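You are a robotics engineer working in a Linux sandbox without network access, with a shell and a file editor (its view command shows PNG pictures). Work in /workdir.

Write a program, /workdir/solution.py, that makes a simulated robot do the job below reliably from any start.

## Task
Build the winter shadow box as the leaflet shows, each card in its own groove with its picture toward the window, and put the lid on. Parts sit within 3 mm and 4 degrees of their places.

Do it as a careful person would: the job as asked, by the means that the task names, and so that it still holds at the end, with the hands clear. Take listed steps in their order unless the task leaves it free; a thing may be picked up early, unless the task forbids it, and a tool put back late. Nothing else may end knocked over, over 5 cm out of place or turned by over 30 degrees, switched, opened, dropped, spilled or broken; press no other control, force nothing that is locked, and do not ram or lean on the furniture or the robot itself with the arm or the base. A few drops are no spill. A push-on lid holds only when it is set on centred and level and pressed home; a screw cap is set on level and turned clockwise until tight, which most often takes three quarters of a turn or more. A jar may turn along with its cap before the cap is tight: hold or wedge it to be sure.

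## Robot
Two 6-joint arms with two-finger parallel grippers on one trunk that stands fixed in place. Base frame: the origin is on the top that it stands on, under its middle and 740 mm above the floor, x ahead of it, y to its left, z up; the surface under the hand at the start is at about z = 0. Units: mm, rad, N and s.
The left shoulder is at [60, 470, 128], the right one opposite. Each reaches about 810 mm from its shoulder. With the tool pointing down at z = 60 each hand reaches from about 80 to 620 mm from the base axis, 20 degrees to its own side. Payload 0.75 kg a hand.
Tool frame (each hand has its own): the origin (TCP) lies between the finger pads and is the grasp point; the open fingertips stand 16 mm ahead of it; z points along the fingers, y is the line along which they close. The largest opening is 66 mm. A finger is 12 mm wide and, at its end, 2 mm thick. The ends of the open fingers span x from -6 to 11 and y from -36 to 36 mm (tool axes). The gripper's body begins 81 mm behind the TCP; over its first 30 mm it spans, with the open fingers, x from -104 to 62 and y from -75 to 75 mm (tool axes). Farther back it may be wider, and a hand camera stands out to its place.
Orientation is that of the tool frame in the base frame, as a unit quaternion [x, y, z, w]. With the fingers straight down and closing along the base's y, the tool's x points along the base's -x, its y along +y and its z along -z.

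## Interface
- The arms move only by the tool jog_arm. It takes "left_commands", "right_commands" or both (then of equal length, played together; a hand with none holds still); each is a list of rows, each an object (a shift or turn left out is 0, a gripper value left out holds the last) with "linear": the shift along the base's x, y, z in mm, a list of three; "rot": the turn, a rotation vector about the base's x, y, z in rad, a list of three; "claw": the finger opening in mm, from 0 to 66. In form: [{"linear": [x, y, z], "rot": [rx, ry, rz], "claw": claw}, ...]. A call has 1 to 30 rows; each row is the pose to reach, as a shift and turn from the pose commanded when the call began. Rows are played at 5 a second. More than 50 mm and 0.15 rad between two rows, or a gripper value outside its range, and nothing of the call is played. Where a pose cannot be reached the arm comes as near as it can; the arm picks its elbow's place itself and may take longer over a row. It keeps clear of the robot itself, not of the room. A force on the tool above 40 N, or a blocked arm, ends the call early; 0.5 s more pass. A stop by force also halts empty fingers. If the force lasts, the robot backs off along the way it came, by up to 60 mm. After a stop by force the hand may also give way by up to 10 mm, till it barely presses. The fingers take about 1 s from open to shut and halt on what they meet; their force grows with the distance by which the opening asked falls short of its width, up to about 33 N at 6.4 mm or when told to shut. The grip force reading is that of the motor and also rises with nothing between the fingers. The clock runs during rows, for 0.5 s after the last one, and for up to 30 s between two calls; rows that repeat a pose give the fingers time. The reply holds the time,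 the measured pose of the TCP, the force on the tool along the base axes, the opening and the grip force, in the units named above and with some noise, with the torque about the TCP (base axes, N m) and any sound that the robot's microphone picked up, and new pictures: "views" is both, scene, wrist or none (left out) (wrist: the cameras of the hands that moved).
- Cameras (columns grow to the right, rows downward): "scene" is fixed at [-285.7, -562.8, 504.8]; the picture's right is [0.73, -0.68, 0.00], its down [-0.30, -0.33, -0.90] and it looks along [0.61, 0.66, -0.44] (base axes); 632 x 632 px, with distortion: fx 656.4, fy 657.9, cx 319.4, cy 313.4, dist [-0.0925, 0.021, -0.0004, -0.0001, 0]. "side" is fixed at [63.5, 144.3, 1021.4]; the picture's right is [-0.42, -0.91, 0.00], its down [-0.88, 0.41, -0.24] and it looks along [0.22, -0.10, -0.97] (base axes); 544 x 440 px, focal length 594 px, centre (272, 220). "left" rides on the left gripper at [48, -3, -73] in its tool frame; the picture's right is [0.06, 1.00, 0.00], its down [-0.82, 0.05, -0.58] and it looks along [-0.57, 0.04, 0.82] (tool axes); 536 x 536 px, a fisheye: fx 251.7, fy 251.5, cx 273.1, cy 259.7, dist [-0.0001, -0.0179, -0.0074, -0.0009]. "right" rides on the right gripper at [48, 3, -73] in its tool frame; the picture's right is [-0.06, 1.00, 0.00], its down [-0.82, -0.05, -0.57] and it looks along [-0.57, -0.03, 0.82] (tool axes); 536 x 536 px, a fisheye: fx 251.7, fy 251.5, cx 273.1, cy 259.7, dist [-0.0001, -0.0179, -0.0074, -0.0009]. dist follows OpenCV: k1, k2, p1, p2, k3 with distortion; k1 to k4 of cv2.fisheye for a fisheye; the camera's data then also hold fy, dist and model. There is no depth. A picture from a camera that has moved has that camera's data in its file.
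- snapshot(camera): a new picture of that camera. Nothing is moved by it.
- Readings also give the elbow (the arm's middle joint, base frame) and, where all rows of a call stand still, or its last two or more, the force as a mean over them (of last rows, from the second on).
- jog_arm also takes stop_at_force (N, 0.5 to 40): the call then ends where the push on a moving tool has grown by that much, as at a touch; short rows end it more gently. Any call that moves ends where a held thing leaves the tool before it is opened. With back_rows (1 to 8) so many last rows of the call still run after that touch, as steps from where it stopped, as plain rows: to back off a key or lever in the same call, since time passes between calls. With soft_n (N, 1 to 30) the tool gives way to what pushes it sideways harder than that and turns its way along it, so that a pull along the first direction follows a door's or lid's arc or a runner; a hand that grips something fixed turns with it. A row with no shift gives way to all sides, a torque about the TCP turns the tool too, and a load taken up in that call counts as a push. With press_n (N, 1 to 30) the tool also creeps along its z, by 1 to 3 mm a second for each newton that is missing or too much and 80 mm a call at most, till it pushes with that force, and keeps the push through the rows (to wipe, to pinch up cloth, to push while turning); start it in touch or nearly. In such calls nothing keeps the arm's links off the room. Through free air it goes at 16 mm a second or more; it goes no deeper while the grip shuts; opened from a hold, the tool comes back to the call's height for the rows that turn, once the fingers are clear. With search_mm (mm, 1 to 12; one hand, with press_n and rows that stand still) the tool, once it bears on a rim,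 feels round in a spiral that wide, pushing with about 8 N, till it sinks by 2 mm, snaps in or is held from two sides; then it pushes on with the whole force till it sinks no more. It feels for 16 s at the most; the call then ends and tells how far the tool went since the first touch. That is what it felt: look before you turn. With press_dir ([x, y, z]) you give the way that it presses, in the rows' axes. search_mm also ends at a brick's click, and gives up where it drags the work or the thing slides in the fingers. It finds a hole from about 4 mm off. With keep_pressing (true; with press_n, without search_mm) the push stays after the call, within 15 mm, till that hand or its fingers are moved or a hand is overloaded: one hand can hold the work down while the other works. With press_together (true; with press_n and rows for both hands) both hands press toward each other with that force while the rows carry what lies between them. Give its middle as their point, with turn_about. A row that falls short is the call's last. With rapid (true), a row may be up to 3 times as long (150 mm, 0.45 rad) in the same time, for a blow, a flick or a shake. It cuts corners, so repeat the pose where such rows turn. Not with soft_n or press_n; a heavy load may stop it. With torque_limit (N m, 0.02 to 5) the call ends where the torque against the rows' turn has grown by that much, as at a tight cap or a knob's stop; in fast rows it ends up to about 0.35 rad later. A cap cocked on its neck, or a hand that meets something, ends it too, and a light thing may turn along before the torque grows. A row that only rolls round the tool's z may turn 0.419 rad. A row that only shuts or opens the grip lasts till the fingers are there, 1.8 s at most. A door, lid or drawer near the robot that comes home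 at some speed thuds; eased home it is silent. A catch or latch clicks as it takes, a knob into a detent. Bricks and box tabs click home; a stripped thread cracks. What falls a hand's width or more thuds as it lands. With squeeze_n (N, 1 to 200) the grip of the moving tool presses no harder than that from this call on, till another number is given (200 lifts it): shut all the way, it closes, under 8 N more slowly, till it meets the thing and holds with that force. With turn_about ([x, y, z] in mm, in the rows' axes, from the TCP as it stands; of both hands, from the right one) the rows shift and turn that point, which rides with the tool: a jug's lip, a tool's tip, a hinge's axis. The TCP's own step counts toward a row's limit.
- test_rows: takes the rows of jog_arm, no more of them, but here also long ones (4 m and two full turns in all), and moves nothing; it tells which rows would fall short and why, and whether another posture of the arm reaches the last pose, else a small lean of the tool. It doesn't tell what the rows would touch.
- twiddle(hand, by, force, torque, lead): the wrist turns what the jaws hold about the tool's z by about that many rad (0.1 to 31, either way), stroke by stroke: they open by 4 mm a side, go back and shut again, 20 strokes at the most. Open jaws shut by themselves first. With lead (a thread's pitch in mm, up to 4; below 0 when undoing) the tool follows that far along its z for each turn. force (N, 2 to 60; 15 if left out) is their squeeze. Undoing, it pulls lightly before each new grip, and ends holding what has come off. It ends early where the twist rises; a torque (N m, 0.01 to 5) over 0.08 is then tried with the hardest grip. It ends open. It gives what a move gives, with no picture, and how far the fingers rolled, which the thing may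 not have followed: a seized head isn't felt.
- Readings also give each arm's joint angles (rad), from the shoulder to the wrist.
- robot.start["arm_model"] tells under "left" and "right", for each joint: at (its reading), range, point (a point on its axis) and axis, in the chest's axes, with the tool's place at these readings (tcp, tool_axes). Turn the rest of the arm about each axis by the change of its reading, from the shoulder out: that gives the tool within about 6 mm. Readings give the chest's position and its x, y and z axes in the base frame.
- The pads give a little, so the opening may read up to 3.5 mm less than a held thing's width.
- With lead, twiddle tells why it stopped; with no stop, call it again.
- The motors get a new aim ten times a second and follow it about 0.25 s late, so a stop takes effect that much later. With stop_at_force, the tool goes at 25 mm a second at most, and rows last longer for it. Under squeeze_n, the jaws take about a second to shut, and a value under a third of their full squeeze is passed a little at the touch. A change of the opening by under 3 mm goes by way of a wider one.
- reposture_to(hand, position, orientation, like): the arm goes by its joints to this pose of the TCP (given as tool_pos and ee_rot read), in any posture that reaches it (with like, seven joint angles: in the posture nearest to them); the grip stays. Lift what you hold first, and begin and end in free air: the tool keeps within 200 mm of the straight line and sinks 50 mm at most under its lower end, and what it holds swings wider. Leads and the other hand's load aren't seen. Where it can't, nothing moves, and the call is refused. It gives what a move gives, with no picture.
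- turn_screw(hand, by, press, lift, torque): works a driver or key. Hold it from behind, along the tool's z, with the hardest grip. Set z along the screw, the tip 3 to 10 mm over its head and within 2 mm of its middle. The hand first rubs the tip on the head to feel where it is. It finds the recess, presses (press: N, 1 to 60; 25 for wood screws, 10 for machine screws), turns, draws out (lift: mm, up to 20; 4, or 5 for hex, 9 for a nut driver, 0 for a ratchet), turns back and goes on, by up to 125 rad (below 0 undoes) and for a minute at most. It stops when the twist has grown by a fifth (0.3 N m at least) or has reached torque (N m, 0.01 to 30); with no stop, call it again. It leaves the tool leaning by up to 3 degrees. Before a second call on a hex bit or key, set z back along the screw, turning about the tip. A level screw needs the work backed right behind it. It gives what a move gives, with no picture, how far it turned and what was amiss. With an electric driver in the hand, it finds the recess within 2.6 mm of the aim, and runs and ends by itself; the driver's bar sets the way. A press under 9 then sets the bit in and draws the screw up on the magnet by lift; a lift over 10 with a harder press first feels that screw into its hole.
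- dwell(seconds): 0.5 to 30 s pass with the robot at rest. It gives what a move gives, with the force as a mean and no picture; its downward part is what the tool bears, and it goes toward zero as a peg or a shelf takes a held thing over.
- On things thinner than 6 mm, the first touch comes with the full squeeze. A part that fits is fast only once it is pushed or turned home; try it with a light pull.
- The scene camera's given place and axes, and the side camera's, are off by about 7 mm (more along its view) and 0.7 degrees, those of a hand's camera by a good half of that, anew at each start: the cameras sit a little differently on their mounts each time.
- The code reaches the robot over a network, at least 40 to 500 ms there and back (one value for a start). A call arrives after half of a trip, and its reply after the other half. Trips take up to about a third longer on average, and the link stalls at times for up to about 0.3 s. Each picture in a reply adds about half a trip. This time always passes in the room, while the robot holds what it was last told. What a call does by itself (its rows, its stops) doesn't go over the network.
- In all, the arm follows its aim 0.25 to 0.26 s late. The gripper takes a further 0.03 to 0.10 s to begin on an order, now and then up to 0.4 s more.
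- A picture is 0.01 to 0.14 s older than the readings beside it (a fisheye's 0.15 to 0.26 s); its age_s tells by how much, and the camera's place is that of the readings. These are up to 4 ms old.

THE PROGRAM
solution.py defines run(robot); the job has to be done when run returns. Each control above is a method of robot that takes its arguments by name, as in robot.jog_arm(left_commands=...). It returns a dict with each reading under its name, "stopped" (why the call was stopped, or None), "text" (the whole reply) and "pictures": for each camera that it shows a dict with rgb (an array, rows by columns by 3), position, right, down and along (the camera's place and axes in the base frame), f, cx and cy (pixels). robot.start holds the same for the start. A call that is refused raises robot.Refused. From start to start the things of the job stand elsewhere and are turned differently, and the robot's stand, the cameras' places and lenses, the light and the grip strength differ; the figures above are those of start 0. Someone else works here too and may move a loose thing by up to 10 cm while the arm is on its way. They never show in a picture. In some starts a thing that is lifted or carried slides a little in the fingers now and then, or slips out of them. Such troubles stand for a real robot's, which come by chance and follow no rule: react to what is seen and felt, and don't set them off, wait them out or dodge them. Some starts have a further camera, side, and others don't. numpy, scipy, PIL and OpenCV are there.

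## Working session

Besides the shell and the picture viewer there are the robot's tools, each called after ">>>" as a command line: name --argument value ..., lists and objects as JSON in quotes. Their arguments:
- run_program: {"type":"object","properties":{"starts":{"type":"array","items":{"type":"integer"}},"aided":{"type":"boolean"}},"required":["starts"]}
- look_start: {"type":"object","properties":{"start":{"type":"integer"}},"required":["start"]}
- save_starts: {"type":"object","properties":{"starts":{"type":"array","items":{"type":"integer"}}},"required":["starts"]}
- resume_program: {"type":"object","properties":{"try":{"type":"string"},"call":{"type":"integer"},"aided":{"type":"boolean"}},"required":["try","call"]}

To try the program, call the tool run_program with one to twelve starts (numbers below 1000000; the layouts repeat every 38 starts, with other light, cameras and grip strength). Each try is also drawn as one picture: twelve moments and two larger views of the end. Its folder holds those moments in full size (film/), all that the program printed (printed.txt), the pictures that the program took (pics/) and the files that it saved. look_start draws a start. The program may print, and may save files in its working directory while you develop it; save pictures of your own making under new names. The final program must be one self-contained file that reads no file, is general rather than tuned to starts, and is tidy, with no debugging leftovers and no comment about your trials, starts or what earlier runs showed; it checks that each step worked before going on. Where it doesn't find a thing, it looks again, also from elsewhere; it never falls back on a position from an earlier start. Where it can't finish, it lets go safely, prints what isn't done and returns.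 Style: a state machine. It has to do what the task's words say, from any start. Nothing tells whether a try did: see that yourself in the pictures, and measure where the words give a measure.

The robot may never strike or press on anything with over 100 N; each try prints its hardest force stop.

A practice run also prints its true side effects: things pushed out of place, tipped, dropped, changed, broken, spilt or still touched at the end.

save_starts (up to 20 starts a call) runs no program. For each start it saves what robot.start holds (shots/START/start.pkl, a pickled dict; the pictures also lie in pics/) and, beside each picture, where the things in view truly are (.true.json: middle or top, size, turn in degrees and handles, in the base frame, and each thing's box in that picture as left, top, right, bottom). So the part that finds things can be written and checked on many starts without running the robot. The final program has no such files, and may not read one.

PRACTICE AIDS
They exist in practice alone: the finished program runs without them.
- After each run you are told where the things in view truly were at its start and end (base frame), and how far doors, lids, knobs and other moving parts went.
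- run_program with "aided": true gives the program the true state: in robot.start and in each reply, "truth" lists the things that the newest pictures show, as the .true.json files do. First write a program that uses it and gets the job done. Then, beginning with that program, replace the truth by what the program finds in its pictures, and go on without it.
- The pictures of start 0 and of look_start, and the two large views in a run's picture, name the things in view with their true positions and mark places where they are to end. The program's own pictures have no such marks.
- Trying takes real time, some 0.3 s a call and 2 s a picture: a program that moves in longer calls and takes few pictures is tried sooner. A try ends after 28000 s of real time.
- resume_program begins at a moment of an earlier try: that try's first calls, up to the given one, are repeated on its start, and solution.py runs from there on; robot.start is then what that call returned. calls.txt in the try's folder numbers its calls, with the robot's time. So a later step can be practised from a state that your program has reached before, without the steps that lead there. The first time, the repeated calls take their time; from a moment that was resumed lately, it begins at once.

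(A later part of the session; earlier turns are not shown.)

```bash
cd /workdir && cat src/d_chain.py src/e_belief.py src/f_arm.py
```

```text
# ------------------------------------------------------------------ kinematics

JOINTS = [0, 1, 3, 4, 5, 6]
SHOULDER = np.eye(6)[1]
WRIST = 200.0


class Chain:
    """The joints of one arm, from the model that the robot gives."""

    def __init__(self, model, chest):
        self.zero = np.array(model["at"])[JOINTS]
        self.points = apply(chest, np.array(model["point"])[JOINTS])
        self.axes = unit(np.array(model["axis"])[JOINTS] @ chest[:3, :3].T)
        self.limits = np.array(model["range"])[JOINTS]
        self.tool = chest @ pose(model["tcp"], nearest_rotation(np.array(model["tool_axes"]).T))
        self.shoulder = self.points[1]
        self.wrist = apply(self.tool, (0, 0, -WRIST))
        self.span = np.linalg.norm(np.diff([self.shoulder, self.points[2], self.wrist], axis=0), axis=1).sum()

    def links(self, q):
        frames = [np.eye(4)]
        for point, axis, angle in zip(self.points, self.axes, q - self.zero):
            step = turn(axis * angle)
            step[:3, 3] = point - step[:3, :3] @ point
            frames.append(frames[-1] @ step)
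        return np.array(frames)

    def forward(self, q):
        return self.links(q)[6] @ self.tool

    def jacobian(self, q):
        """The tool's pose, and its shift and turn along the base axes per turn of each joint."""
        frames = self.links(q)
        T = frames[6] @ self.tool
        axes = np.einsum("nij,nj->ni", frames[:6, :3, :3], self.axes)
        points = np.einsum("nij,nj->ni", frames[:6, :3, :3], self.points) + frames[:6, :3, 3]
        return T, np.vstack([np.cross(axes, T[:3, 3] - points).T, axes.T])

    def inverse(self, goal, seed=None):
        """Joints that reach goal, near seed or else in the usual posture; None if there are none."""
        wrist = apply(goal, (0, 0, -WRIST)) - self.shoulder
        if np.linalg.norm(wrist) > self.span - 2:
            return None
        q = self.usual(goal, wrist) if seed is None else np.array(seed, float)
        for _ in range(25):
            T, J = self.jacobian(q)
            step = np.linalg.solve(J, gap(T, goal))
            q += step / max(1, np.abs(step).max() / 0.4)
            if np.abs(step).max() < 1e-5:
                if seed is None:
                    q[[3, 5]] = (q[[3, 5]] + np.pi) % (2 * np.pi) - np.pi
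                return q
        return None

    def usual(self, goal, wrist):
        home = self.wrist - self.shoulder
        q = self.zero.copy()
        q[0] += np.arctan2(home[0] * wrist[1] - home[1] * wrist[0], home[:2] @ wrist[:2]) * self.axes[0, 2]
        T = self.forward(q)
        q[5] += np.arctan2(goal[:3, 0] @ T[:3, 1], goal[:3, 0] @ T[:3, 0]) * (self.axes[5] @ self.tool[:3, 2])
        return q

    def burden(self, q):
        """The moment of the arm's weight about each joint; about 1 at the shoulder at middle reach."""
        frames = self.links(q)
        axes = np.einsum("nij,nj->ni", frames[:6, :3, :3], self.axes)
        knots = [self.shoulder, apply(frames[3], self.points[2]), apply(frames[3], self.wrist), (frames[6] @ self.tool)[:3, 3]]
        moments = axes @ np.cross(np.diff(knots, axis=0), -Z).T / 300
        moments[2:, 0] = moments[3:, 1] = 0
        return moments @ (1, 0.62, 0.35)

    def room(self, q):
        """How far the joints are from their ends, a stretched elbow and a straight wrist (rad)."""
        stretch = np.linalg.norm(apply(self.links(q)[3], self.wrist) - self.shoulder) / self.span
        return min((q - self.limits[:, 0]).min(), (self.limits[:, 1] - q).min(),
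                   2 * np.arccos(min(stretch, 1)) - 0.15, q[4] - 0.2)


# ------------------------------------------------------------------ what is known about the room

class Thing:
    """A thing on the table. size is half its length, half its width and its height."""

    def __init__(self, name, shape, size, outlines):
        self.name, self.shape, self.size, self.outlines = name, shape, size, outlines
        self.modes = np.zeros(len(shape.mode_spread))
        self.pose = self.last = None

    def levels(self):
        """Sets of level edges by which the thing can be picked out from above."""
        sets = [[e for e in self.shape.edges if e.tag.startswith(tag)] for tag in self.outlines]
        return [edges for edges in sets if len(edges) >= 4]


def variances(mm, degrees):
    return np.diag(np.r_[np.broadcast_to(mm, 3), np.broadcast_to(degrees, 3) * DEG] ** 2)


class Belief:
    """One Kalman filter over the things' poses and the errors in the arms' readings.

    An arm's error has three parts: offsets of its joints, a fixed error of its hand, and
    a sway that changes as it moves.
    """

    SWAY = variances(0.6, 0.18)
    ON_TABLE = variances((60, 60, 1.2), (0.6, 0.6, 25))
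    FIT_FLOOR = variances(0.15, 0.06)

    def __init__(self):
        self.slots, self.errors = {}, {}
        self.covariance = np.zeros((0, 0))

    def enter(self, key, covariance):
        """Adds six unknowns, or forgets what was known about them."""
        if key not in self.slots:
            self.slots[key] = slice(len(self.covariance), len(self.covariance) + 6)
            self.covariance = np.pad(self.covariance, (0, 6))
        slot = self.slots[key]
        self.covariance[slot], self.covariance[:, slot] = 0, 0
        self.covariance[slot, slot] = covariance

    def enter_arm(self, side):
        offsets = np.diag(np.array([0.025, 0.02, 0.025, 0.045, 0.045, 0.045]) ** 2)
        for part, covariance in (("joints", offsets), ("hand", variances(1.5, 0.4)), ("sway", self.SWAY)):
            self.enter((side, part), covariance)
            self.errors[side, part] = np.zeros(6)

    def remember(self):
        poses = {key: key.pose for key in self.slots if key not in self.errors}
        return self.covariance.copy(), {key: value.copy() for key, value in self.errors.items()}, poses

    def recall(self, memory, doubted):
        """Goes back to what was known before a wrong find."""
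        covariance, self.errors, poses = memory
        self.covariance = np.pad(covariance, (0, len(self.covariance) - len(covariance)))
        for thing, T in poses.items():
            thing.pose = T
        doubted.pose = None

    def loosen(self, thing, mm, degrees):
        """Allows for the thing having slid on the table."""
        slot = self.slots[thing]
        self.covariance[slot, slot] += variances((mm, mm, 0.05 * mm), (0.1 * degrees, 0.1 * degrees, degrees))

    def turn_round(self, thing):
        """Swaps the front and the back of a thing that looks nearly alike from both."""
        signs = np.ones(len(self.covariance))
        signs[self.slots[thing]] = (-1, -1, 1, -1, -1, 1)
        self.covariance *= np.outer(signs, signs)
        thing.pose, thing.modes = thing.pose @ turn(np.pi * Z), -thing.modes[::-1]

    def arm_moved(self, side, travel):
        kept, slot = np.exp(-travel / 0.6), self.slots[side, "sway"]
        self.errors[side, "sway"] *= kept
        self.covariance[slot] *= kept
        self.covariance[:, slot] *= kept
        self.covariance[slot, slot] += (1 - kept ** 2) * self.SWAY

    def offsets(self, side):
        """The joints' offsets, and the hand's pose on the model's tool."""
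        return self.errors[side, "joints"], from_six(self.errors[side, "hand"] + self.errors[side, "sway"])

    def sensitivity(self, arm, T):
        """How a pose T, seen from the arm's camera, shifts and turns with each of the arm's errors."""
        H = np.zeros((6, len(self.covariance)))
        tool, J = arm.chain.jacobian(arm.q + self.errors[arm.side, "joints"])
        lever = -adjoint(inv(T) @ arm.tool())
        H[:, self.slots[arm.side, "joints"]] = lever @ np.kron(np.eye(2), tool[:3, :3].T) @ J
        H[:, self.slots[arm.side, "hand"]] = H[:, self.slots[arm.side, "sway"]] = lever
        return H

    def expect(self, arm, thing):
        """The thing's pose in the arm's camera frame, its sensitivity and its covariance."""
        H = self.sensitivity(arm, thing.pose)
        H[:, self.slots[thing]] = np.eye(6)
        return inv(arm.camera()) @ thing.pose, H, H @ self.covariance @ H.T + self.FIT_FLOOR

    def surprise(self, arm, thing, fit):
        T, _, S = self.expect(arm, thing)
        miss = to_six(inv(T) @ fit.pose)
        return miss @ np.linalg.solve(np.eye(6) + fit.information @ S, fit.information @ miss)

    def place(self, arm, thing, fit):
        """Takes in a thing that was found anew."""
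        seen = arm.camera() @ fit.pose
        thing.pose = standing(*seen[:2, 3], yaw_of(seen), -0.5)
        self.enter(thing, self.ON_TABLE)
        self.learn(arm, thing, fit)

    def learn(self, arm, thing, fit):
        done = np.zeros(len(self.covariance))
        for _ in range(3):
            T, H, S = self.expect(arm, thing)
            gain = self.covariance @ H.T @ np.linalg.solve(np.eye(6) + fit.information @ S, fit.information)
            step = gain @ (to_six(inv(T) @ fit.pose) + H @ done) - done
            done += step
            for key, slot in self.slots.items():
                if key in self.errors:
                    self.errors[key] += step[slot]
                elif key.pose is not None:
                    key.pose = key.pose @ from_six(step[slot])
        self.covariance -= gain @ H @ self.covariance
        self.covariance = (self.covariance + self.covariance.T) / 2
        thing.modes = fit.modes


# ------------------------------------------------------------------ the arms

class Trouble(Exception):
    """A step did not work out."""


class Stopped(Trouble):
    """The robot ended a move early."""


class Arm:
    """Moves one hand to true poses. It leads each soft joint by its sag and its friction."""

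    SAG = np.array([0, 22, 8.8, 29, 27, 0]) * 1e-3
    DRAG = np.array([2, 8, 5, 2.3, 2.8, 2.2]) * 1e-3
    JERK = 2e-3
    TEAMS = [[j for j in range(6) if n >> j & 1] for n in range(1, 64)]

    def __init__(self, robot, side, belief):
        self.robot, self.side, self.belief = robot, side, belief
        start = robot.start
        chest = pose(start["chest position"], np.array(start["chest axes"], float).T)
        self.chain = Chain(start["arm_model"][side], chest)
        belief.enter_arm(side)
        self.q = np.array(start[side + "_joint angles"])[JOINTS]
        self.read(start)
        self.trim = np.zeros((2, 6))
        self.aim = self.q + self.lead(self.q, np.zeros(6, int))
        self.command = self.chain.forward(self.aim)
        self.mount = inv(self.read_pose) @ Picture(start["pictures"][side]).read_pose
        self.load = None

    def read(self, reply):
        self.read_pose = pose(reply[self.side + "_tool_pos"], Rotation.from_quat(reply[self.side + "_ee_rot"]).as_matrix())
        coarse = np.array(reply[self.side + "_joint angles"])[JOINTS]
        fine = self.chain.inverse(self.read_pose, coarse)
        q = coarse if fine is None else fine
        self.belief.arm_moved(self.side, np.linalg.norm(q - self.q))
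        self.q, self.width, self.force = q, reply[self.side + "_width"], np.array(reply[self.side + "_force"])

    def wake(self):
        """Makes a small move to a given pose, after which the commanded pose is known."""
        for step in ((0, 0, 10), (0, 0, -10), (15, 0, -25), (0, 20, -25), (0, -20, -25)):
            goal = pose(step) @ self.read_pose
            try:
                reply = self.robot.reposture_to(hand=self.side, position=goal[:3, 3].tolist(),
                                                orientation=Rotation.from_matrix(goal[:3, :3]).as_quat().tolist())
            except self.robot.Refused:
                print('  refused', self.side, step) #D
                continue
            self.read(reply)
            self.command = self.read_pose if reply["stopped"] else goal
            self.aim = self.chain.inverse(self.command, self.q)
            return

    def tool(self, q=None):
        offsets, hand = self.belief.offsets(self.side)
        return self.chain.forward((self.q if q is None else q) + offsets) @ hand

    def camera(self):
        return self.tool() @ self.mount

    def solve(self, T, seed=None):
        """Joint readings at which the hand truly is at T, or None."""
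        offsets, hand = self.belief.offsets(self.side)
        q = self.chain.inverse(T @ inv(hand), None if seed is None else seed + offsets)
        return None if q is None else q - offsets

    def room(self, T):
        q = self.solve(T)
        return -1.0 if q is None else self.chain.room(q)

    def snapshot(self):
        reply = self.robot.jog_arm(**{self.side + "_commands": [{"linear": [0, 0, 0]}]}, views="wrist")
        self.read(reply)
        return Picture(reply["pictures"][self.side])

    def picture(self):
        pic = self.snapshot()
        pic.leave_out([apply(inv(self.mount), corners) for corners in gripper_outlines(self.width)])
        return pic

    def play(self, aims, claw=None, **options):
        """Sends joint aims as rows; rows are put in between where two lie far apart."""
        poses, last = [], self.command
        for T in map(self.chain.forward, aims):
            step = gap(last, T)
            count = int(max(np.linalg.norm(step[:3]) / 45, np.linalg.norm(step[3:]) / 0.14)) + 1
            poses += [between(last, T, (k + 1) / count) for k in range(count)]
            last = T
        for first in range(0, len(poses), 30):
            part = poses[first:first + 30]
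            rows = [{"linear": step[:3].tolist(), "rot": step[3:].tolist()} for step in (gap(self.command, T) for T in part)]
            for row in rows if claw is not None else ():
                row["claw"] = float(claw)
            reply = self.robot.jog_arm(**{self.side + "_commands": rows}, **options)
            self.read(reply)
            if reply["stopped"]:
                self.command, self.aim = self.read_pose, self.q.copy()
                raise Stopped(reply["stopped"])
            self.command = part[-1]
        self.aim = np.array(aims[-1])

    def lead(self, q, heading):
        """How far the aims must lie beyond the joints while these turn the given ways."""
        burden = self.chain.burden(q)
        drag = self.DRAG + 0.01 * SHOULDER * np.abs(burden)
        return heading * drag - self.SAG * burden + np.where(heading, self.trim[(heading + 1) // 2, range(6)], self.trim.mean(0))

    def follow(self, path, claw=None, learn=True, **options):
        """Takes the joints through the readings in path; a joint that need not turn keeps its aim."""
        start, turning_point, heading, aims = self.q.copy(), self.q.copy(), np.zeros(6, int), []
        for q in path:
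            moving = np.abs(q - turning_point) > 0.0005
            heading[moving], turning_point[moving] = np.sign(q - turning_point)[moving], q[moving]
            aims.append(np.where(heading, q, start) + self.lead(q, heading))
        self.play(aims + [aims[-1]], claw, **options)
        if learn:
            short, stuck = path[-1] - self.q, np.abs(self.q - start) < 0.0008
            change = np.where(stuck, 0.5 * short + 0.001 * heading, 0.35 * short) * np.abs(heading)
            self.trim[(heading + 1) // 2, range(6)] += change
            self.trim = np.clip(self.trim, -0.012, 0.012)

    def line(self, goals, pace=12.0):
        """Joint readings along straight lines through the goals, pace mm a row."""
        path, last = [self.q], self.tool()
        for goal in goals:
            step = gap(last, goal)
            count = int(max(np.linalg.norm(step[:3]), 300 * np.linalg.norm(step[3:])) / pace) + 1
            for k in range(count):
                q = self.solve(between(last, goal, (k + 1) / count), path[-1])
                if q is None or self.chain.room(q) < 0:
                    raise Trouble(f"the {self.side} arm cannot reach")
                path.append(q)
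            last = goal
        return path[1:]

    def go(self, *goals, pace=12.0, **options):
        self.follow(self.line(goals, pace), **options)

    def levers(self, frame):
        """Shift and turn of a frame that rides on the tool, in its own axes, per turn of each joint."""
        tool, J = self.chain.jacobian(self.q + self.belief.offsets(self.side)[0])
        return adjoint(inv(self.tool() @ frame) @ pose(tool[:3, 3])) @ J

    def miss(self, goal, frame):
        """What is left to go until a frame that rides on the tool is at goal: mm and degrees in its axes."""
        return to_six(inv(self.tool() @ frame) @ goal) / [1, 1, 1, DEG, DEG, DEG]

    def nudge(self, miss, frame, tolerance, **options):
        """Makes up for a small miss with as few joints as will do, since each joint moves in jerks."""
        J = self.levers(frame) / np.array([1, 1, 1, DEG, DEG, DEG])[:, None] / np.array(tolerance)[:, None]
        wanted, choices = miss / tolerance, []
        for team in self.TEAMS:
            step = np.zeros(6)
            step[team] = np.linalg.solve(J[:, team].T @ J[:, team] + 1e3 * np.eye(len(team)), J[:, team].T @ wanted)
            left = np.maximum(np.abs(wanted - J @ step) - 0.4, 0)
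            choices.append((20 * left @ left + ((self.JERK * J[:, team]) ** 2).sum(), step))
        step = min(choices, key=lambda choice: choice[0])[1]
        count = int(np.abs(step).max() / 0.008) + 2
        self.follow(np.linspace(self.q, self.q + step, count + 1)[1:], **options)

    def settle(self, goal, frame, tolerance, tries=12):
        """Corrects until a frame that rides on the tool is within tolerance of goal."""
        for n in range(tries + 1):
            miss = self.miss(goal, frame)
            if (np.abs(miss) <= np.multiply(tolerance, 1 + 0.1 * max(n - 6, 0))).all():
                return True
            if n < tries:
                self.nudge(miss, frame, tolerance)
        return False

    def grip(self, opening, **options):
        self.play([self.aim] * 3, opening, **options)
```

```bash
cd /workdir && cat src/g_room.py src/h_cards.py
```

```text
# ------------------------------------------------------------------ finding things and keeping clear of them

FINGER_BALLS = np.array([(3, s * y, z, r) for s in (-1, 1) for y, z, r in ((1, 10, 7), (6, -15, 15))]
                        + [(x, s * 14, -50, 19) for s in (-1, 1) for x in (-16, 11)], float)
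BODY_BALLS = np.array([(x, y, -98, 24) for x in (-20, 8) for y in (-56, -20, 20, 56)]
                      + [(53, 0, -86, 18), (-60, 0, -115, 30), (-92, 0, -118, 34), (0, 0, -150, 48), (0, 0, -200, 45)], float)
POST = [(pose(), ((-45, -45, 0), (45, 45, 100))), (pose(100 * Z) @ turn(-18 * DEG * Y), ((-25, -25, 0), (25, 25, 600)))]
GOOD_FIT, FAIR_FIT = 0.62, 0.5


def hand_axes(heading, tilt=0.0, lean=0.0):
    """Fingers down and tilted toward heading, the camera on the side away from it; lean is across that."""
    return turn(heading * Z) @ turn(-tilt * Y) @ turn(lean * X) @ turn(np.pi * Y)


def arm_balls(arm, q, width, load=None):
    """Middles and radii of balls that cover the fingers (tips first), the hand, its load and the forearm."""
    balls = np.vstack([FINGER_BALLS + np.outer(np.sign(FINGER_BALLS[:, 1]), (0, width / 2, 0, 0)), BODY_BALLS])
    if load is not None:
        balls = np.vstack([balls, np.c_[apply(load.pose, load.outline), np.ones(len(load.outline))]])
    T = arm.tool(q)
    elbow = apply(arm.chain.links(q)[3], arm.chain.points[2])
    forearm = np.linspace(apply(T, (0, 0, -WRIST)), elbow, 5)[1:]
    return np.c_[np.vstack([apply(T, balls[:, :3]), forearm]), np.r_[balls[:, 3], [40] * 4]]


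def distance_apart(balls, others):
    return (np.linalg.norm(balls[:, None, :3] - others[:, :3], axis=2) - balls[:, None, 3] - others[:, 3]).min()


def distance_to_boxes(balls, boxes):
    distances = []
    for frame, (low, high) in boxes:
        local = apply(inv(frame), balls[:, :3])
        outside = np.maximum(np.subtract(low, local), np.subtract(local, high))
        distances.append(np.linalg.norm(np.maximum(outside, 0), axis=1) + np.minimum(outside.max(1), 0) - balls[:, 3])
    return np.min(distances)


class Room:
    """The two arms, and the things as far as they have been found."""

    def __init__(self, robot):
        self.belief = Belief()
        self.arms = {side: Arm(robot, side, self.belief) for side in ("left", "right")}
        self.case = Thing("case", case_shape(), (74, 53, RIM), ["rim"])
        self.racks = [Thing("rack", rack_shape([True] * 4), (*RACK[:2], 114), ["top", "block"]) for _ in range(2)]
        self.lid = Thing("lid", lid_shape(), (*LID[:2], KNOB[1]), ["plate"])
        self.card = Thing("card", card_shape(), (CARD_HALF, 1, CARD_HEIGHT), [])
        self.things = [self.case, *self.racks, self.lid]

    def other(self, arm):
        return self.arms["right" if arm.side == "left" else "left"]

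    # ---- clearance

    def obstacles(self):
        """Boxes round the post, the table, the things, and the leaflet that leans back behind them."""
        found = [t for t in self.things if t.pose is not None]
        boxes = [*POST, (pose(), ((-2000, -2000, -500), (2000, 2000, 0 if len(found) == len(self.things) else 150)))]
        boxes += [(t.pose, ((-t.size[0], -t.size[1], 0), t.size)) for t in found]
        corners = [apply(t.pose, grid((-1, 1), (-1, 1), [0]) * t.size) for t in found if t is not self.lid]
        corners = np.vstack([[400, 0, 0], *corners])
        foot = pose((corners[:, 0].max() + 12, corners[:, 1].min() - 20, 0))
        return boxes + [(foot @ turn(31 * DEG * Y), ((0, 0, 0), (2000, 2000, 335)))]

    def clearance(self, arm, q, obstacles=None):
        balls = arm_balls(arm, q, arm.width, arm.load)
        other = self.other(arm)
        return min(distance_apart(balls, arm_balls(other, other.q, other.width, other.load)) - 10,
                   distance_to_boxes(balls, obstacles or self.obstacles()))

    def route(self, arm, start, goal, depth=3):
        """Joint readings from start to goal, lifted over whatever is in the way."""
        obstacles = self.obstacles()
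        count = int(np.abs((goal - start) * [16, 16, 14, 9, 9, 8]).max()) + 1
        path = np.linspace(start, goal, count + 1)
        clear = np.array([self.clearance(arm, q, obstacles) for q in path])
        wanted = np.minimum(np.interp(np.arange(count + 1), [0, 2, max(count - 2, 2.1), max(count, 2.2)],
                                      [clear[0] - 3, 18, 18, clear[-1] - 3]), 18)
        worst = (clear - wanted).argmin()
        if clear[worst] >= wanted[worst] or worst in (0, count):
            return list(path[1:])
        if depth == 0:
            if clear[worst] < min(4, clear[0] - 3, clear[-1] - 3):
                raise Trouble(f"the {arm.side} arm has no free way")
            return list(path[1:])
        nudges = [(0, -a, b, 0, -c, 0) for a in (0.06, 0.15, 0.3) for b in (-0.1, 0, 0.1, 0.25) for c in (0, 0.2)]
        choices = [path[worst] + nudge for nudge in np.array(nudges) if arm.chain.room(path[worst] + nudge) > 0.03]
        via = max(choices or [path[worst]],
                  key=lambda q: min(self.clearance(arm, q, obstacles), 35) - 20 * np.linalg.norm(q - path[worst]))
        return self.route(arm, start, via, depth - 1) + self.route(arm, via, goal, depth - 1)

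    def travel(self, arm, goal, claw=None):
        q = arm.solve(goal)
        if q is None or arm.chain.room(q) < 0:
            raise Trouble(f"the {arm.side} arm cannot reach")
        arm.follow(self.route(arm, arm.q, q), claw)

    def park(self, arm):
        out = 1 if arm.side == "left" else -1
        goal = pose((250, 500 * out, 330)) @ hand_axes(0, 10 * DEG)
        if np.linalg.norm(gap(arm.tool(), goal)[:3]) > 60:
            self.travel(arm, goal)

    def rise(self, arm):
        """Lifts the hand and its load straight up till they are over all things, or as far as the arm reaches."""
        balls = arm_balls(arm, arm.q, arm.width, arm.load)[:-4]
        for height in np.arange(150 - (balls[:, 2] - balls[:, 3]).min(), 3, -10):
            if arm.room(raised(arm.tool(), height)) > 0.02:
                return arm.go(raised(arm.tool(), height), pace=8, learn=False)

    def vantage(self, arm, point, distance, headings, tilts=(0, 12, 25, 40)):
        """A free pose from which the arm's camera has point in the middle of its open view."""
        for tilt in tilts:
            for heading in headings:
                away = unit((point - arm.chain.shoulder) * [1, 1, 0])
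                axes = turn(np.cross(away, Z) * tilt * DEG) @ hand_axes(heading)
                goal = pose(point - apply(axes, arm.mount[:3, 3] + [-0.08 * distance, 0, distance])) @ axes
                q = arm.solve(goal)
                if q is not None and arm.chain.room(q) > 0.1 and self.clearance(arm, q) > 25:
                    return goal
        return None

    # ---- looking

    def calibrate_hand(self, arm):
        """Finds where the camera sits on the hand, from the fingers in its picture."""
        fit = best_fit(arm.snapshot(), finger_shape(arm.width), inv(arm.mount), np.zeros(0),
                       spread(3, 0.3, about=arm.mount[:3, 3]))
        if fit.score > GOOD_FIT:
            arm.mount = inv(fit.pose)
        return fit.score > GOOD_FIT

    def blockers(self, arm, thing):
        """Boxes that may hide the thing from the arm's camera."""
        to_camera = inv(arm.camera())
        boxes = [(to_camera @ t.pose, t.shape.boxes) for t in self.things if t.pose is not None and t is not thing]
        if arm.load is not None:
            boxes.append((inv(arm.mount) @ arm.load.pose, arm.load.boxes))
        return boxes

    def track(self, arm, thing, pic, slid=1.0):
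        """Measures a thing that is expected within about slid mm of its last place."""
        expected, _, covariance = self.belief.expect(arm, thing)
        blockers = self.blockers(arm, thing)
        for mm in (slid, 6.0):
            loose = 2 * covariance + variances((mm, mm, 0.3), (0.1, 0.1, 0.4 * mm))
            fit = best_fit(pic, thing.shape, expected, thing.modes, np.linalg.inv(loose), blockers)
            if fit.score > FAIR_FIT:
                self.belief.loosen(thing, 0.1, 0.03)
                if self.belief.surprise(arm, thing, fit) > 25:
                    self.belief.loosen(thing, 3 * mm, mm)
                self.belief.learn(arm, thing, fit)
                return fit
        return None

    def measure(self, arm, thing, pic):
        """Tracks a thing; one that is not there counts as lost."""
        fit = self.track(arm, thing, pic)
        if fit is None:
            thing.last, thing.pose = thing.pose, None
            raise Trouble(f"the {thing.name} is not where it was")
        return fit

    def put(self, thing, T):
        """Takes in a thing at the pose at which a hand has it."""
        thing.pose = T
        self.belief.enter(thing, variances(3, 1.5))

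    def in_air(self, T):
        self.put(self.card, T)
        return self.card

    def search(self, arm, pic, thing, centre, radius):
        """The best fit of a thing anywhere within radius of centre, or None."""
        camera, fits = arm.camera(), []
        for level in thing.levels():
            pivot = pose((0, 0, level[0].a[2]))
            for _, place in sweep(pic, camera, level, centre, radius, np.arange(0, 180, 4) * DEG):
                if any(t is not thing and t.pose is not None and np.linalg.norm(gap(t.pose, place)[:2]) < 90
                       for t in self.things):
                    continue
                H = adjoint(inv(pivot)) @ self.belief.sensitivity(arm, place)
                unsure = np.sqrt(np.diag(H @ self.belief.covariance @ H.T))
                tilt = np.hypot(unsure[3:5] / DEG, 0.8)
                information = spread((3, 3, np.hypot(unsure[2], 2)), (*tilt, 2), about=pivot[:3, 3])
                for T in (place, place @ turn(np.pi * Z)):
                    if thing.last is None or T[:3, 0] @ thing.last[:3, 0] > 0:
                        fits.append(best_fit(pic, thing.shape, inv(camera) @ T, 0 * thing.modes, information,
                                             self.blockers(arm, thing)))
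        return max(fits, key=lambda fit: fit.score, default=None)

    def view(self, arm, thing, distance, headings=None, tilts=(0, 12, 25, 40), aside=(0, 0)):
        """Takes the arm's camera to where it sees the thing, and a picture from there."""
        point = apply(thing.pose, (*aside, 0.7 * thing.size[2]))
        now = yaw_of(arm.tool()) + np.pi
        if headings is None:
            headings = sorted(yaw_of(thing.pose) + np.pi / 2 * np.arange(4), key=lambda h: -np.cos(h - now))
        for scale in (1, 1.25, 1.6):
            goal = self.vantage(arm, point, scale * distance, headings, tilts)
            if goal is not None:
                self.travel(arm, goal)
                return arm.picture()
        raise Trouble(f"the {arm.side} arm cannot get a view of the {thing.name}")

    def discover(self, arm, pic, thing, centre, radius):
        """Looks for a thing in the picture, and keeps the find only if a closer look bears it out."""
        fit = self.search(arm, pic, thing, centre, radius)
        if fit is None or not convincing(thing, fit):
            return False
        memory = self.belief.remember()
        self.belief.place(arm, thing, fit)
        try:
            if self.track(arm, thing, self.view(arm, thing, 230), 3.0):
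                return True
        except Stopped:
            raise
        except Trouble:
            pass
        self.belief.recall(memory, thing)
        return False

    def scan(self, arm, spots, wanted):
        """Looks down at one spot after another until the wanted things are found."""
        for spot in spots:
            again = True
            while again and any(t.pose is None for t in wanted):
                out = -np.pi / 2 if arm.side == "left" else np.pi / 2
                goal = self.vantage(arm, np.array([*spot, 60.0]), 340, (out, 0.6 * out, 0))
                if goal is None:
                    break
                self.travel(arm, goal)
                pic, q, again = arm.picture(), arm.q.copy(), False
                for thing in wanted:
                    if thing.pose is None and not again:
                        again = self.discover(arm, pic, thing, spot, 220)
                        if (arm.q != q).any():
                            break


def convincing(thing, fit):
    matched, shown = fit.support.get("knob", (0, 0))
    return fit.score > 0.56 and (thing.name != "lid" or matched > 0.5 * shown > 0)


# ------------------------------------------------------------------ the cards

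# The leaflet's cards from the back wall to the window, each with the tone of its frame against
# the rack's wood: log brightness, red over green and blue over green.
CARDS = {"foil": (0.14, 0.0, 0.05), "sky": (-0.56, -0.42, 0.66), "mountain": (-0.1, 0.07, 0.62),
         "forest": (-0.6, -0.6, -0.1), "village": (-0.41, 0.68, 0.14), "snowman": (0.2, -0.13, 0.21),
         "tree": (-0.58, 0.18, -0.07), "arch": (-0.11, 0.07, -0.41)}
PAD = np.array([2.7, 0, 12.0])


def tone_misfits(pic, rack, fit):
    """For each slot of a rack seen from the front, how far its card's tone is from each of the leaflet's cards."""
    eye, run = inv(fit.pose)[:3, 3], np.linspace(-55, 55, 23)

    def tone(points, lean=0.0):
        points = np.array(points, float)
        uv = pic.project(apply(fit.pose, points[~hidden(points, eye, rack.shape.boxes)] + lean * Y))
        uv = uv[pic.inside(pic.free, uv)]
        if len(uv) < 6:
            raise Trouble("the cards do not show well enough")
        red, green, blue = np.median(pic.sample(pic.log, uv[None])[0], 0)
        return np.array([(red + green + blue) / 3, red - green, blue - green])

    wood = tone([(x, y, RACK[2]) for x in run for y in (-70, -40, 0, 40)])
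    tones = [tone([(x, y - 1, SLOT_FLOOR + CARD_HEIGHT - 5) for x in run], 0.95 * lean) - wood
             for y, lean in zip(SLOTS, fit.modes)]
    return np.linalg.norm((np.array(tones)[:, None] - list(CARDS.values())) * [0.3, 1, 1], axis=2)


def strip_evidence(pic, mount, held, end, moves):
    """For each move of a held card in its plane (x, z, turn), how well the picture shows its thin edge there.

    The camera lies in the card's plane, so the card shows as a strip. Points of that plane are
    complex numbers, counted from the camera. The strip is followed toward each of three corners.
    """
    def flat(point):
        return point[..., 2] + 1j * point[..., 0]

    def size(colour):
        return np.sqrt(0.35 * colour.mean(-1) ** 2 + 3 * colour.var(-1))

    eye, pixel, normal = flat(mount[:3, 3]), 1 / pic.focal[0], held[:3, 1]
    corners = flat(apply(held, np.array([(end, 0, 0), (end, 0, 1), (-end, 0, 1)]) * (CARD_HALF, 0, CARD_HEIGHT)))
    moved = (corners - flat(PAD))[:, None] * np.exp(1j * moves[:, 2]) + flat(PAD) + moves[:, 1] + 1j * moves[:, 0]
    foot, near, far = (moved - eye)[..., None]
    bearing = np.angle(corners - eye)
    runs = ((near, foot, np.angle(near) + pixel, int((bearing[0] - bearing[1]) / pixel) + 35, 1, 3),
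            (far, near, bearing[1] - 40 * pixel, 70, 1, 10),
            (near, far, bearing[2] + 42 * pixel, 75, -1, 10))
    total = 0
    for start, corner, first, count, way, memory in runs:
        steps = np.arange(count)
        rays = np.exp(1j * (first + way * pixel * steps)) * np.ones((len(moves), 1))
        reach = np.clip((start.conj() * corner).imag / (rays.conj() * (corner - start)).imag, 50, 260)
        hit = eye + rays * reach
        y = held[1, 3] - ((hit.imag - held[0, 3]) * normal[0] + (hit.real - held[2, 3]) * normal[2]) / normal[1]
        uv = [pic.project(apply(inv(mount), np.dstack([hit.imag, y + s * (1 + 2.2 * pixel * reach), hit.real])))
              for s in (0, -1, 1)]
        middle, left, right = (pic.sample(pic.log, points) for points in uv)
        covered = np.clip(way * (np.angle(corner) - np.angle(rays)) / pixel + 0.5, 0, 1) * pic.inside(pic.free, uv[0])
        behind, bleed = (left + right) / 2, 2 * ndtr(-1 / (1.15 * pixel * reach))[..., None]
        weight = (covered * (steps >= 1) * np.exp(-steps / memory))[..., None] + 1e-9
        colour = ((middle - bleed * behind) / (1 - bleed) * weight).sum(1, keepdims=True) / weight.sum(1, keepdims=True)
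        unlike = size(middle - (1 - bleed) * colour - bleed * behind)
        contrast = np.minimum(size(middle - behind), np.maximum(size(middle - left), size(middle - right)))
        total = total + (np.clip((np.minimum(contrast, 0.16) - unlike) / 0.05, -1, 1) * covered).sum(1)
    return total


def card_in_hand(pic, mount, held, end):
    """The pose of a card in the tool frame: the one expected, unless the picture clearly shows another."""
    def best(moves):
        worth = strip_evidence(pic, mount, held, end, moves) - 0.5 * ((moves / [1.2, 3, 3 * DEG]) ** 2).sum(1)
        return moves[worth.argmax()], worth.max()

    unmoved = best(grid([-0.6, 0, 0.6], [-1, 0, 1], np.array([-0.4, 0, 0.4]) * DEG))[1]
    move = best(grid(np.arange(-4, 4.1, 1), np.arange(-8, 8.1, 2), np.arange(-9, 9.1, 0.6) * DEG))[0]
    move, worth = best(move + grid(np.arange(-1, 1.1, 0.5), np.arange(-2, 2.1, 1), np.arange(-1, 1.1, 0.25) * DEG))
    print(f'  hand {move * [1, 1, 57.3]} worth {worth:.0f} unmoved {unmoved:.0f}') #D
    if worth < unmoved + 10:
        return held
    return pose((move[0], 0, move[1])) @ about(PAD, move[2] * Y) @ held


def in_grip(T, ideal):
    """A card's pose in the tool frame once the pads have turned and shifted it into their own plane."""
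    return ideal @ from_six(to_six(inv(ideal) @ T) * [1, 0, 1, 0, 1, 0])


class Load:
    """What a hand holds: its pose in the tool frame and the box round it."""

    def __init__(self, T, box):
        self.pose, self.boxes = T, np.array([box], float)
        self.outline = grid(*(np.linspace(a, b, int((b - a) / 40) + 2) for a, b in zip(*box)))
```

```bash
cd /workdir && cat src/i_plan.py src/j_job.py
```

```text
# ------------------------------------------------------------------ choosing grips

Grip = namedtuple("Grip", "end tilt offset depth")
Hold = namedtuple("Hold", "arm grip")
TOP_GRIPS = [Grip(end, tilt, offset, 9)
             for tilt, offset in ((0, 32), (10, 25), (15, 20), (20, 20), (-10, 50), (20, 45), (30, 45)) for end in (1, -1)]
SIDE_GRIPS = [Grip(end, tilt, 57, depth) for tilt, depth in ((75, 27), (65, 22), (55, 18)) for end in (1, -1)]
MEETINGS = grid((10, 25, 0), (20, 100, -60, 180), (280, 360, 200, 420), np.arange(0, 360, 20))


def grip_pose(grip):
    """The tool in the card's frame: its camera at one end of the card, its body tilted toward that end."""
    axes = hand_axes(np.pi if grip.end > 0 else 0, grip.tilt * DEG)
    return pose((grip.end * grip.offset, 0, CARD_HEIGHT - grip.depth)) @ axes @ pose((-PAD[0], 0, -16))


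def knob_pose(heading, tilt):
    """The tool in the lid's frame."""
    return pose((0, 0, KNOB[1] - 8)) @ hand_axes(heading, tilt * DEG) @ pose((-PAD[0], 0, -8))


def dipped(card, end, degrees):
    """A card's pose, turned in its plane about the lower corner at one end so that the other corner rises."""
    return card @ about((end * CARD_HALF, 0, 0), end * degrees * DEG * Y)


def backed(tool, distance):
    return tool @ pose((0, 0, -distance))


def hands_apart(*holds):
    """The gap between two hands that hold the same card."""
    hand = np.vstack([FINGER_BALLS, BODY_BALLS])
    return distance_apart(*(np.c_[apply(grip_pose(hold.grip), hand[:, :3]), hand[:, 3]] for hold in holds))


class Planner:
    """Finds grips with which the arms can do a step, for the things as they stand now."""

    def __init__(self, room):
        self.room, self.obstacles = room, room.obstacles()
        self.reached = {}

    def balls(self, arm, tool, margin=0.0):
        """The arm's balls with its hand at a pose; None if its joints or its body have no room there."""
        key = arm.side, tool.tobytes()
        if key not in self.reached:
            q = arm.solve(tool)
            self.reached[key] = (-1, None) if q is None else (arm.chain.room(q), q)
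        spare, q = self.reached[key]
        if spare < margin:
            return None
        balls = arm_balls(arm, q, 18)
        return balls if distance_to_boxes(balls[4:], self.obstacles) > 3 else None

    def can(self, arm, *tools, margin=0.08):
        return all(tool is not None and self.balls(arm, tool, margin) is not None for tool in tools)

    def aloft(self, hold, card, margin=0.08):
        """The tool's pose for a card held high; the card is dipped as far as the wrist needs."""
        tools = (dipped(card, hold.grip.end, dip) @ grip_pose(hold.grip) for dip in (4, 15, 25))
        return next((tool for tool in tools if self.can(hold.arm, tool, margin=margin)), None)

    def can_pick(self, hold, slot):
        G = grip_pose(hold.grip)
        return self.can(hold.arm, slot @ G, raised(slot, 45) @ G) and self.aloft(hold, raised(slot, 140)) is not None

    def can_seat(self, hold, seat, margin=0.08):
        G = grip_pose(hold.grip)
        return (hold.grip in TOP_GRIPS
                and self.can(hold.arm, raised(seat, 4) @ G, dipped(raised(seat, 120), hold.grip.end, 4) @ G, margin=margin)
                and self.aloft(hold, raised(seat, 130), margin) is not None)

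    def meeting(self, giver, taker):
        """A pose in the air at which one hand can take a card from the other, or None."""
        Gg, Gt = grip_pose(giver.grip), grip_pose(taker.grip)
        if giver.arm is taker.arm or hands_apart(giver, taker) < 15:
            return None
        for margin in (0.3, 0.15):
            for dip, y, x, yaw in MEETINGS:
                card = dipped(standing(x, y, yaw * DEG, 168), taker.grip.end, dip)
                if (self.can(giver.arm, card @ Gg, backed(card @ Gg, 40), margin=margin)
                        and self.can(taker.arm, card @ Gt, card @ pose(30 * Z) @ Gt, margin=margin)
                        and self.side_view(taker, card) is not None
                        and distance_apart(self.balls(giver.arm, card @ Gg)[-4:], self.balls(taker.arm, card @ Gt)[-4:]) > 60):
                    return card
        return None

    def side_view(self, hold, card):
        """A pose near the grip from which the hand sees the face of a card in the air."""
        tools = (card @ pose((0, aside, 45)) @ grip_pose(hold.grip) for aside in (-90, 90))
        return max((tool for tool in tools if self.can(hold.arm, tool)), key=hold.arm.room, default=None)

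    def holds(self, grips):
        return [Hold(arm, grip) for grip in grips for arm in self.room.arms.values()]

    def chain(self, first, seat):
        """The fewest holds, beginning with one of first, by which a card gets to its seat."""
        for hold in first:
            if self.can_seat(hold, seat):
                return [hold]
        last = [hold for hold in self.holds(TOP_GRIPS) if self.can_seat(hold, seat)]
        for pair in sorted(([giver, taker] for taker in last for giver in first), key=lambda pair: -min(hands_apart(*pair), 30)):
            if self.meeting(*pair) is not None:
                return pair
        for taker in last:
            for middle in self.holds(SIDE_GRIPS):
                if self.meeting(middle, taker) is not None:
                    for giver in first:
                        if self.meeting(giver, middle) is not None:
                            return [giver, middle, taker]
        raise Trouble("no grip takes the card to its groove")

    def lid_move(self, start, goals, arms, tilts=(0, 15, 30)):
        """An arm, a grip and one of the goals such that the lid can go from start to there; or None."""
        for tilt in tilts:
            choices = []
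            for arm in arms:
                for G in (knob_pose(heading, tilt) for heading in np.arange(8) * np.pi / 4):
                    if self.can(arm, start @ G, raised(start, 150 - start[2, 3]) @ G, margin=0.15):
                        choices += [(min(arm.room(start @ G), arm.room(goal @ G)), arm, G, goal) for goal in goals
                                    if self.can(arm, goal @ G, raised(goal, 45) @ G, margin=0.15)]
            if choices:
                return max(choices, key=lambda choice: choice[0])[1:]
        return None


# ------------------------------------------------------------------ the job

SPOTS = [(280, 180), (280, 360), (280, 0), (170, 200), (400, 200), (170, 0), (400, 0), (170, 380), (400, 380)]
ENTRY_TRIES = (0, 0, 0.9, -0.9, 1.7, -1.7)
MAX_SETBACKS = 8


class Job:
    """The state machine. A state does one step, checks it, and returns the next state."""

    def __init__(self, robot):
        self.room = Room(robot)
        self.left, self.right = self.room.arms.values()
        self.case, self.lid = self.room.case, self.room.lid
        self.faced, self.stock = False, None
        self.placed, self.closed = 0, False
        self.holds, self.lid_arm = [], None
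        self.setbacks = self.misses = 0

    def run(self):
        state = self.wake
        while state is not None:
            try:
                print('==', state.__name__, self.placed) #D
                state = state()
            except Trouble as trouble:
                print(f"setback: {trouble}")
                self.setbacks += 1
                state = self.recover if self.setbacks <= MAX_SETBACKS else None

    @property
    def card(self):
        return list(CARDS)[self.placed]

    def slot(self):
        rack, k = self.stock[self.card]
        return rack.pose @ pose((0, SLOTS[k], SLOT_FLOOR))

    def seat(self):
        return self.case.pose @ pose((0, GROOVES[self.placed], FLOOR))

    def choose(self):
        """The state that fits what is known and what is held."""
        if any(thing.pose is None for thing in self.room.things):
            return self.find
        if not self.faced:
            return self.find_window
        if self.stock is None:
            return self.sort_cards
        if self.placed < len(CARDS):
            return self.carry_card if self.holds else self.pick_card
        if not self.closed:
            return self.set_lid if self.lid_arm else self.pick_lid
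        return self.finish

    def recover(self):
        for arm in (self.left, self.right):
            self.room.rise(arm)
        return self.choose

    # ---- survey

    def wake(self):
        for arm in (self.left, self.right):
            arm.wake()
            self.room.calibrate_hand(arm)
        return self.choose

    def find(self):
        room = self.room
        for arm, things in ((self.left, [self.case, *room.racks]), (self.right, room.things), (self.left, room.things)):
            wanted = [thing for thing in things if thing.pose is None]
            if wanted and arm is not self.lid_arm:
                out = 1 if arm is self.left else -1
                room.park(room.other(arm))
                room.scan(arm, [t.last[:2, 3] for t in wanted if t.last is not None] + [(x, out * y) for x, y in SPOTS], wanted)
        missing = [thing.name for thing in room.things if thing.pose is None]
        if missing:
            raise Trouble("cannot find the " + ", the ".join(missing))
        return self.choose

    def find_window(self):
        """Looks at both long sides of the case to tell which has the window."""
        room, arm, votes = self.room, self.left, 0
        room.park(self.right)
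        for side in (1, -1):
            yaw = yaw_of(self.case.pose)
            pic = room.view(arm, self.case, 200, [yaw, yaw + np.pi], aside=(0, 110 * side))
            fit = room.measure(arm, self.case, pic)
            turned = assess(pic, self.case.shape, fit.pose @ turn(np.pi * Z), fit.modes, room.blockers(arm, self.case))
            votes += evidence(fit.support) - evidence(turned)
        print('  votes', round(votes)) #D
        if abs(votes) < 15:
            raise Trouble("cannot tell the case's window from its back")
        if votes < 0:
            room.belief.turn_round(self.case)
        self.faced = True
        return self.choose

    def sort_cards(self):
        """Tells the cards apart by the colours of their fronts; their backs are grey."""
        room, arm, misfits = self.room, self.left, []
        room.park(self.right)
        for rack in room.racks:
            if np.sin(yaw_of(rack.pose)) > 0:
                room.belief.turn_round(rack)
            for _ in range(2):
                yaw = yaw_of(rack.pose)
                pic = room.view(arm, rack, 170, [yaw, yaw + np.pi], aside=(0, -125))
                misfit = tone_misfits(pic, rack, room.measure(arm, rack, pic))
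                if len(set(misfit.argmin(1))) > 2:
                    break
                room.belief.turn_round(rack)
            misfits.append(misfit)
        misfits = np.vstack(misfits)
        places, cards = linear_sum_assignment(misfits)
        print('  cards', cards, misfits[places, cards]) #D
        if misfits[places, cards].max() > 0.3:
            raise Trouble("cannot tell the cards apart")
        self.stock = {list(CARDS)[card]: (room.racks[place // 4], place % 4) for place, card in zip(places, cards)}
        return self.choose

    # ---- cards

    def restock(self, rack):
        rack.shape = rack_shape([(rack, k) in self.stock.values() for k in range(len(SLOTS))])

    def pick_card(self):
        room, plan = self.room, Planner(self.room)
        rack, k = self.stock[self.card]
        holds = plan.chain([h for h in plan.holds(TOP_GRIPS + SIDE_GRIPS) if plan.can_pick(h, self.slot())], self.seat())
        print('  ', self.card, [(h.arm.side, *h.grip) for h in holds]) #D
        arm, grip = holds[0]
        G, look = grip_pose(grip), room.measure
        room.park(room.other(arm))
        if grip in SIDE_GRIPS:
            room.measure(arm, rack, room.view(arm, rack, 200))
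            look = room.track
        room.travel(arm, raised(self.slot(), grip.depth + 36) @ G, claw=18)
        look(arm, rack, arm.picture())
        arm.go(raised(self.slot(), grip.depth + 9) @ G)
        look(arm, rack, arm.picture())
        card = self.slot() @ pose((0, 0.5 * rack.modes[k], 0))
        arm.go(card @ G, pace=6)
        arm.settle(card, inv(G), (1.5, 2.5, 1.5, 1.2, 0.7, 0.7))
        arm.grip(0)
        print('  width', arm.width, arm.miss(card, inv(G))) #D
        if not holds_card(arm):
            arm.grip(18)
            raise Trouble(f"missed the {self.card} card")
        arm.load, self.holds = Load(in_grip(inv(arm.tool()) @ card, inv(G)), CARD_BOX), holds
        self.home = self.stock.pop(self.card)
        self.restock(rack)
        arm.go(raised(arm.tool(), 20), pace=5, learn=False)
        arm.go(plan.aloft(holds[0], raised(card, 140), 0.02))
        self.misses = 0
        return self.carry_card

    def check_grip(self, arm):
        if not holds_card(arm):
            arm.load, self.holds = None, []
            raise Trouble(f"lost the {self.card} card")

    def carry_card(self):
        arm = self.holds[0].arm
        self.check_grip(arm)
        plan = Planner(self.room)
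        if not plan.can_seat(self.holds[0], self.seat(), 0.03):
            self.holds = plan.chain(self.holds[:1], self.seat())
            return self.hand_over
        self.room.park(self.room.other(arm))
        self.room.travel(arm, plan.aloft(self.holds[0], raised(self.seat(), 130), 0.03))
        return self.aim_card

    def hand_over(self):
        room, plan = self.room, Planner(self.room)
        (giver, _), (taker, grip) = self.holds[:2]
        G = grip_pose(grip)
        room.park(taker)
        room.travel(giver, plan.meeting(*self.holds[:2]) @ inv(giver.load.pose))
        self.check_grip(giver)
        card = room.in_air(giver.tool() @ giver.load.pose)
        room.travel(taker, plan.side_view(self.holds[1], card.pose), claw=20)
        if room.track(taker, card, taker.picture()) is None:
            raise Trouble("cannot make out the card in the other hand")
        taker.go(card.pose @ pose(28 * Z) @ G)
        room.track(taker, card, taker.picture())
        taker.go(card.pose @ G, pace=6)
        taker.settle(card.pose, inv(G), (1.2, 1.2, 1.2, 1, 0.6, 0.7))
        taker.grip(0)
        print('  width', taker.width, taker.miss(card.pose, inv(G))) #D
        if not holds_card(taker):
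            taker.grip(20)
            raise Trouble("the second hand missed the card")
        taker.load = Load(in_grip(inv(taker.tool()) @ card.pose, inv(G)), CARD_BOX)
        self.holds, giver.load = self.holds[1:], None
        giver.grip(16)
        giver.go(backed(giver.tool(), 40))
        return self.carry_card

    def entry(self, height, gap, dip):
        """The card with its lower corner at the camera's end that far over its seat and that far from the wall."""
        end = self.holds[0].grip.end
        return dipped(self.seat() @ pose((end * (0.5 - gap), ENTRY_TRIES[self.misses], height)), end, dip)

    def aim_card(self):
        """Brings one lower corner of the card just over the mouth of its groove."""
        arm, grip = self.holds[0]
        self.check_grip(arm)
        pic = arm.picture()
        arm.load.pose = card_in_hand(pic, arm.mount, arm.load.pose, grip.end)
        self.room.measure(arm, self.case, pic)
        arm.go(self.entry(118, 3, 3.8) @ inv(arm.load.pose), pace=8)
        self.room.measure(arm, self.case, arm.picture())
        arm.go(self.entry(109, 3, 3.8) @ inv(arm.load.pose), pace=4)
        ok = arm.settle(self.entry(108, 1.5, 3.7), arm.load.pose, (0.9, 0.35, 1.3, 0.8, 0.5, 0.22))
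        print('  aimed', ok, arm.miss(self.entry(108, 1.5, 3.7), arm.load.pose)) #D
        return self.insert_card

    def lower_card(self, *places):
        """Lowers the card through the places; tells how far it stays above the last."""
        arm = self.holds[0].arm
        cards = [self.entry(*place) for place in places]
        arm.go(*(card @ inv(arm.load.pose) for card in cards), pace=4.5, learn=False)
        print('  lowered', places[-1][0], arm.miss(cards[-1], arm.load.pose), arm.force) #D
        return -arm.miss(cards[-1], arm.load.pose)[2]

    def insert_card(self):
        arm, grip = self.holds[0]
        by_wall = self.placed in (0, len(CARDS) - 1)
        release = 14 + 0.15 * abs(grip.tilt) if by_wall else 5
        for places, slack in (([(104.5, -1, 3.5), (100, -0.5, 3), (92, 0.2, 1.2)], 5), ([(70, 0.4, 0.8)], 9),
                              ([(40, 0.5, 0.3)], 9), ([(release, 0.5, 0)], 9)):
            if self.lower_card(*places) > slack:
                arm.picture() #D
                arm.go(self.entry(112, 0.5, 0.5) @ inv(arm.load.pose), self.entry(124, 2, 4) @ inv(arm.load.pose), pace=6, learn=False)
                self.misses += 1
                if self.misses == len(ENTRY_TRIES):
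                    self.misses = 0
                    raise Trouble(f"the {self.card} card does not go into its groove")
                return self.aim_card
        arm.grip(4)
        arm.load, self.holds, self.setter = None, [], self.holds[0]
        arm.go(raised(arm.tool(), 35), pace=6)
        return self.check_card

    def check_card(self):
        arm, grip = self.setter
        self.case.shape = case_shape(self.placed + 1)
        self.room.travel(arm, self.seat() @ pose((0, -60, 45)) @ grip_pose(grip), claw=18)
        self.room.measure(arm, self.case, arm.picture())
        self.placed, self.setbacks = self.placed + 1, 0
        if self.placed == len(CARDS):
            for rack in self.room.racks:
                rack.size = RACK
        return self.choose

    # ---- lid

    def lid_seats(self):
        return [raised(self.case.pose, RIM - PLUG) @ turn(half * np.pi * Z) for half in (0, 1)]

    def pick_lid(self):
        room, plan, arms = self.room, Planner(self.room), [self.left, self.right]
        move, self.relay = plan.lid_move(self.lid.pose, self.lid_seats(), arms), None
        if move is None:
            tops = [raised(rack.pose, RACK[2]) @ turn(k * np.pi / 2 * Z) for rack in room.racks for k in range(4)]
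            move = plan.lid_move(self.lid.pose, [top for top in tops if plan.lid_move(top, self.lid_seats(), arms)], arms)
            if move is None:
                raise Trouble("no grip takes the lid to the case")
            self.relay = move[2]
        arm, G, goal = move
        print('  lid', arm.side, round(np.arccos(-G[2, 2]) / DEG), 'relay' if self.relay is not None else '') #D
        room.park(room.other(arm))
        if self.relay is None:
            self.lid_goal = inv(self.case.pose) @ goal
            room.travel(arm, raised(goal, 45) @ G)
            room.measure(arm, self.case, arm.picture())
        room.travel(arm, raised(self.lid.pose, 140 - self.lid.pose[2, 3]) @ G, claw=44)
        room.measure(arm, self.lid, arm.picture())
        arm.go(raised(self.lid.pose, 30) @ G)
        room.measure(arm, self.lid, arm.picture())
        arm.go(self.lid.pose @ G, pace=6)
        arm.settle(self.lid.pose, inv(G), (1.2, 1.2, 1.5, 0.8, 0.8, 1.5))
        arm.grip(0)
        print('  width', arm.width) #D
        if not holds_knob(arm):
            arm.grip(44)
            raise Trouble("missed the lid's knob")
        arm.load, self.lid_arm = Load(inv(arm.tool()) @ self.lid.pose, LID_BOX), arm
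        room.things.remove(self.lid)
        arm.go(raised(arm.tool(), 15), pace=5, learn=False)
        arm.go(raised(arm.tool(), 130 - self.lid.pose[2, 3]))
        return self.set_lid

    def feel_lid(self, arm, pic):
        fit = best_fit(pic, plate_shape(), inv(arm.mount) @ arm.load.pose, np.zeros(0), spread(2, 2.5, about=(0, 0, KNOB[1] - 8)))
        print('  lid in hand', round(fit.score, 2), to_six(inv(arm.load.pose) @ arm.mount @ fit.pose) * [1, 1, 1, 57, 57, 57]) #D
        if fit.score < FAIR_FIT:
            raise Trouble("cannot make out the lid in the hand")
        arm.load.pose = arm.mount @ fit.pose

    def let_go_of_lid(self, arm):
        T = arm.tool() @ arm.load.pose
        arm.grip(44)
        arm.load = self.lid_arm = None
        self.room.things.append(self.lid)
        self.room.put(self.lid, T)
        arm.go(raised(arm.tool(), 40), pace=8)

    def set_lid(self):
        room, arm = self.room, self.lid_arm
        if self.relay is not None:
            room.travel(arm, raised(self.relay, 40) @ inv(arm.load.pose))
            self.feel_lid(arm, arm.picture())
            arm.go(raised(self.relay, 8) @ inv(arm.load.pose), pace=8)
            arm.go(raised(self.relay, -1.5) @ inv(arm.load.pose), pace=3, learn=False)
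            self.let_go_of_lid(arm)
            return self.choose

        def goal(height):
            return raised(self.case.pose @ self.lid_goal, height)

        room.travel(arm, goal(45) @ inv(arm.load.pose))
        pic = arm.picture()
        self.feel_lid(arm, pic)
        room.track(arm, self.case, pic)
        arm.go(goal(18) @ inv(arm.load.pose), pace=8)
        pic = arm.picture()
        self.feel_lid(arm, pic)
        room.track(arm, self.case, pic)
        ok = arm.settle(goal(11), arm.load.pose, (0.6, 0.6, 1.3, 0.5, 0.5, 0.35))
        print('  aimed', ok, arm.miss(goal(11), arm.load.pose)) #D
        for h in (3, -2, -7):
            arm.go(goal(h) @ inv(arm.load.pose), pace=4, learn=False)
            print('  down', h, arm.miss(goal(0), arm.load.pose), arm.force) #D
        self.feel_lid(arm, arm.picture()) #D
        self.let_go_of_lid(arm)
        self.lid_setter = arm
        return self.check_lid

    def check_lid(self):
        room, arm = self.room, self.lid_setter
        room.track(arm, self.lid, arm.picture())
        print('  lid on case', to_six(inv(self.case.pose @ self.lid_goal) @ self.lid.pose) * [1, 1, 1, 57, 57, 57]) #D
        self.closed = True
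        return self.choose

    def finish(self):
        for arm in (self.left, self.right):
            self.room.park(arm)
        return None


def holds_card(arm):
    return 0.5 < arm.width < 3


def holds_knob(arm):
    return 17 < arm.width < 28


def run(robot):
    Job(robot).run()
```

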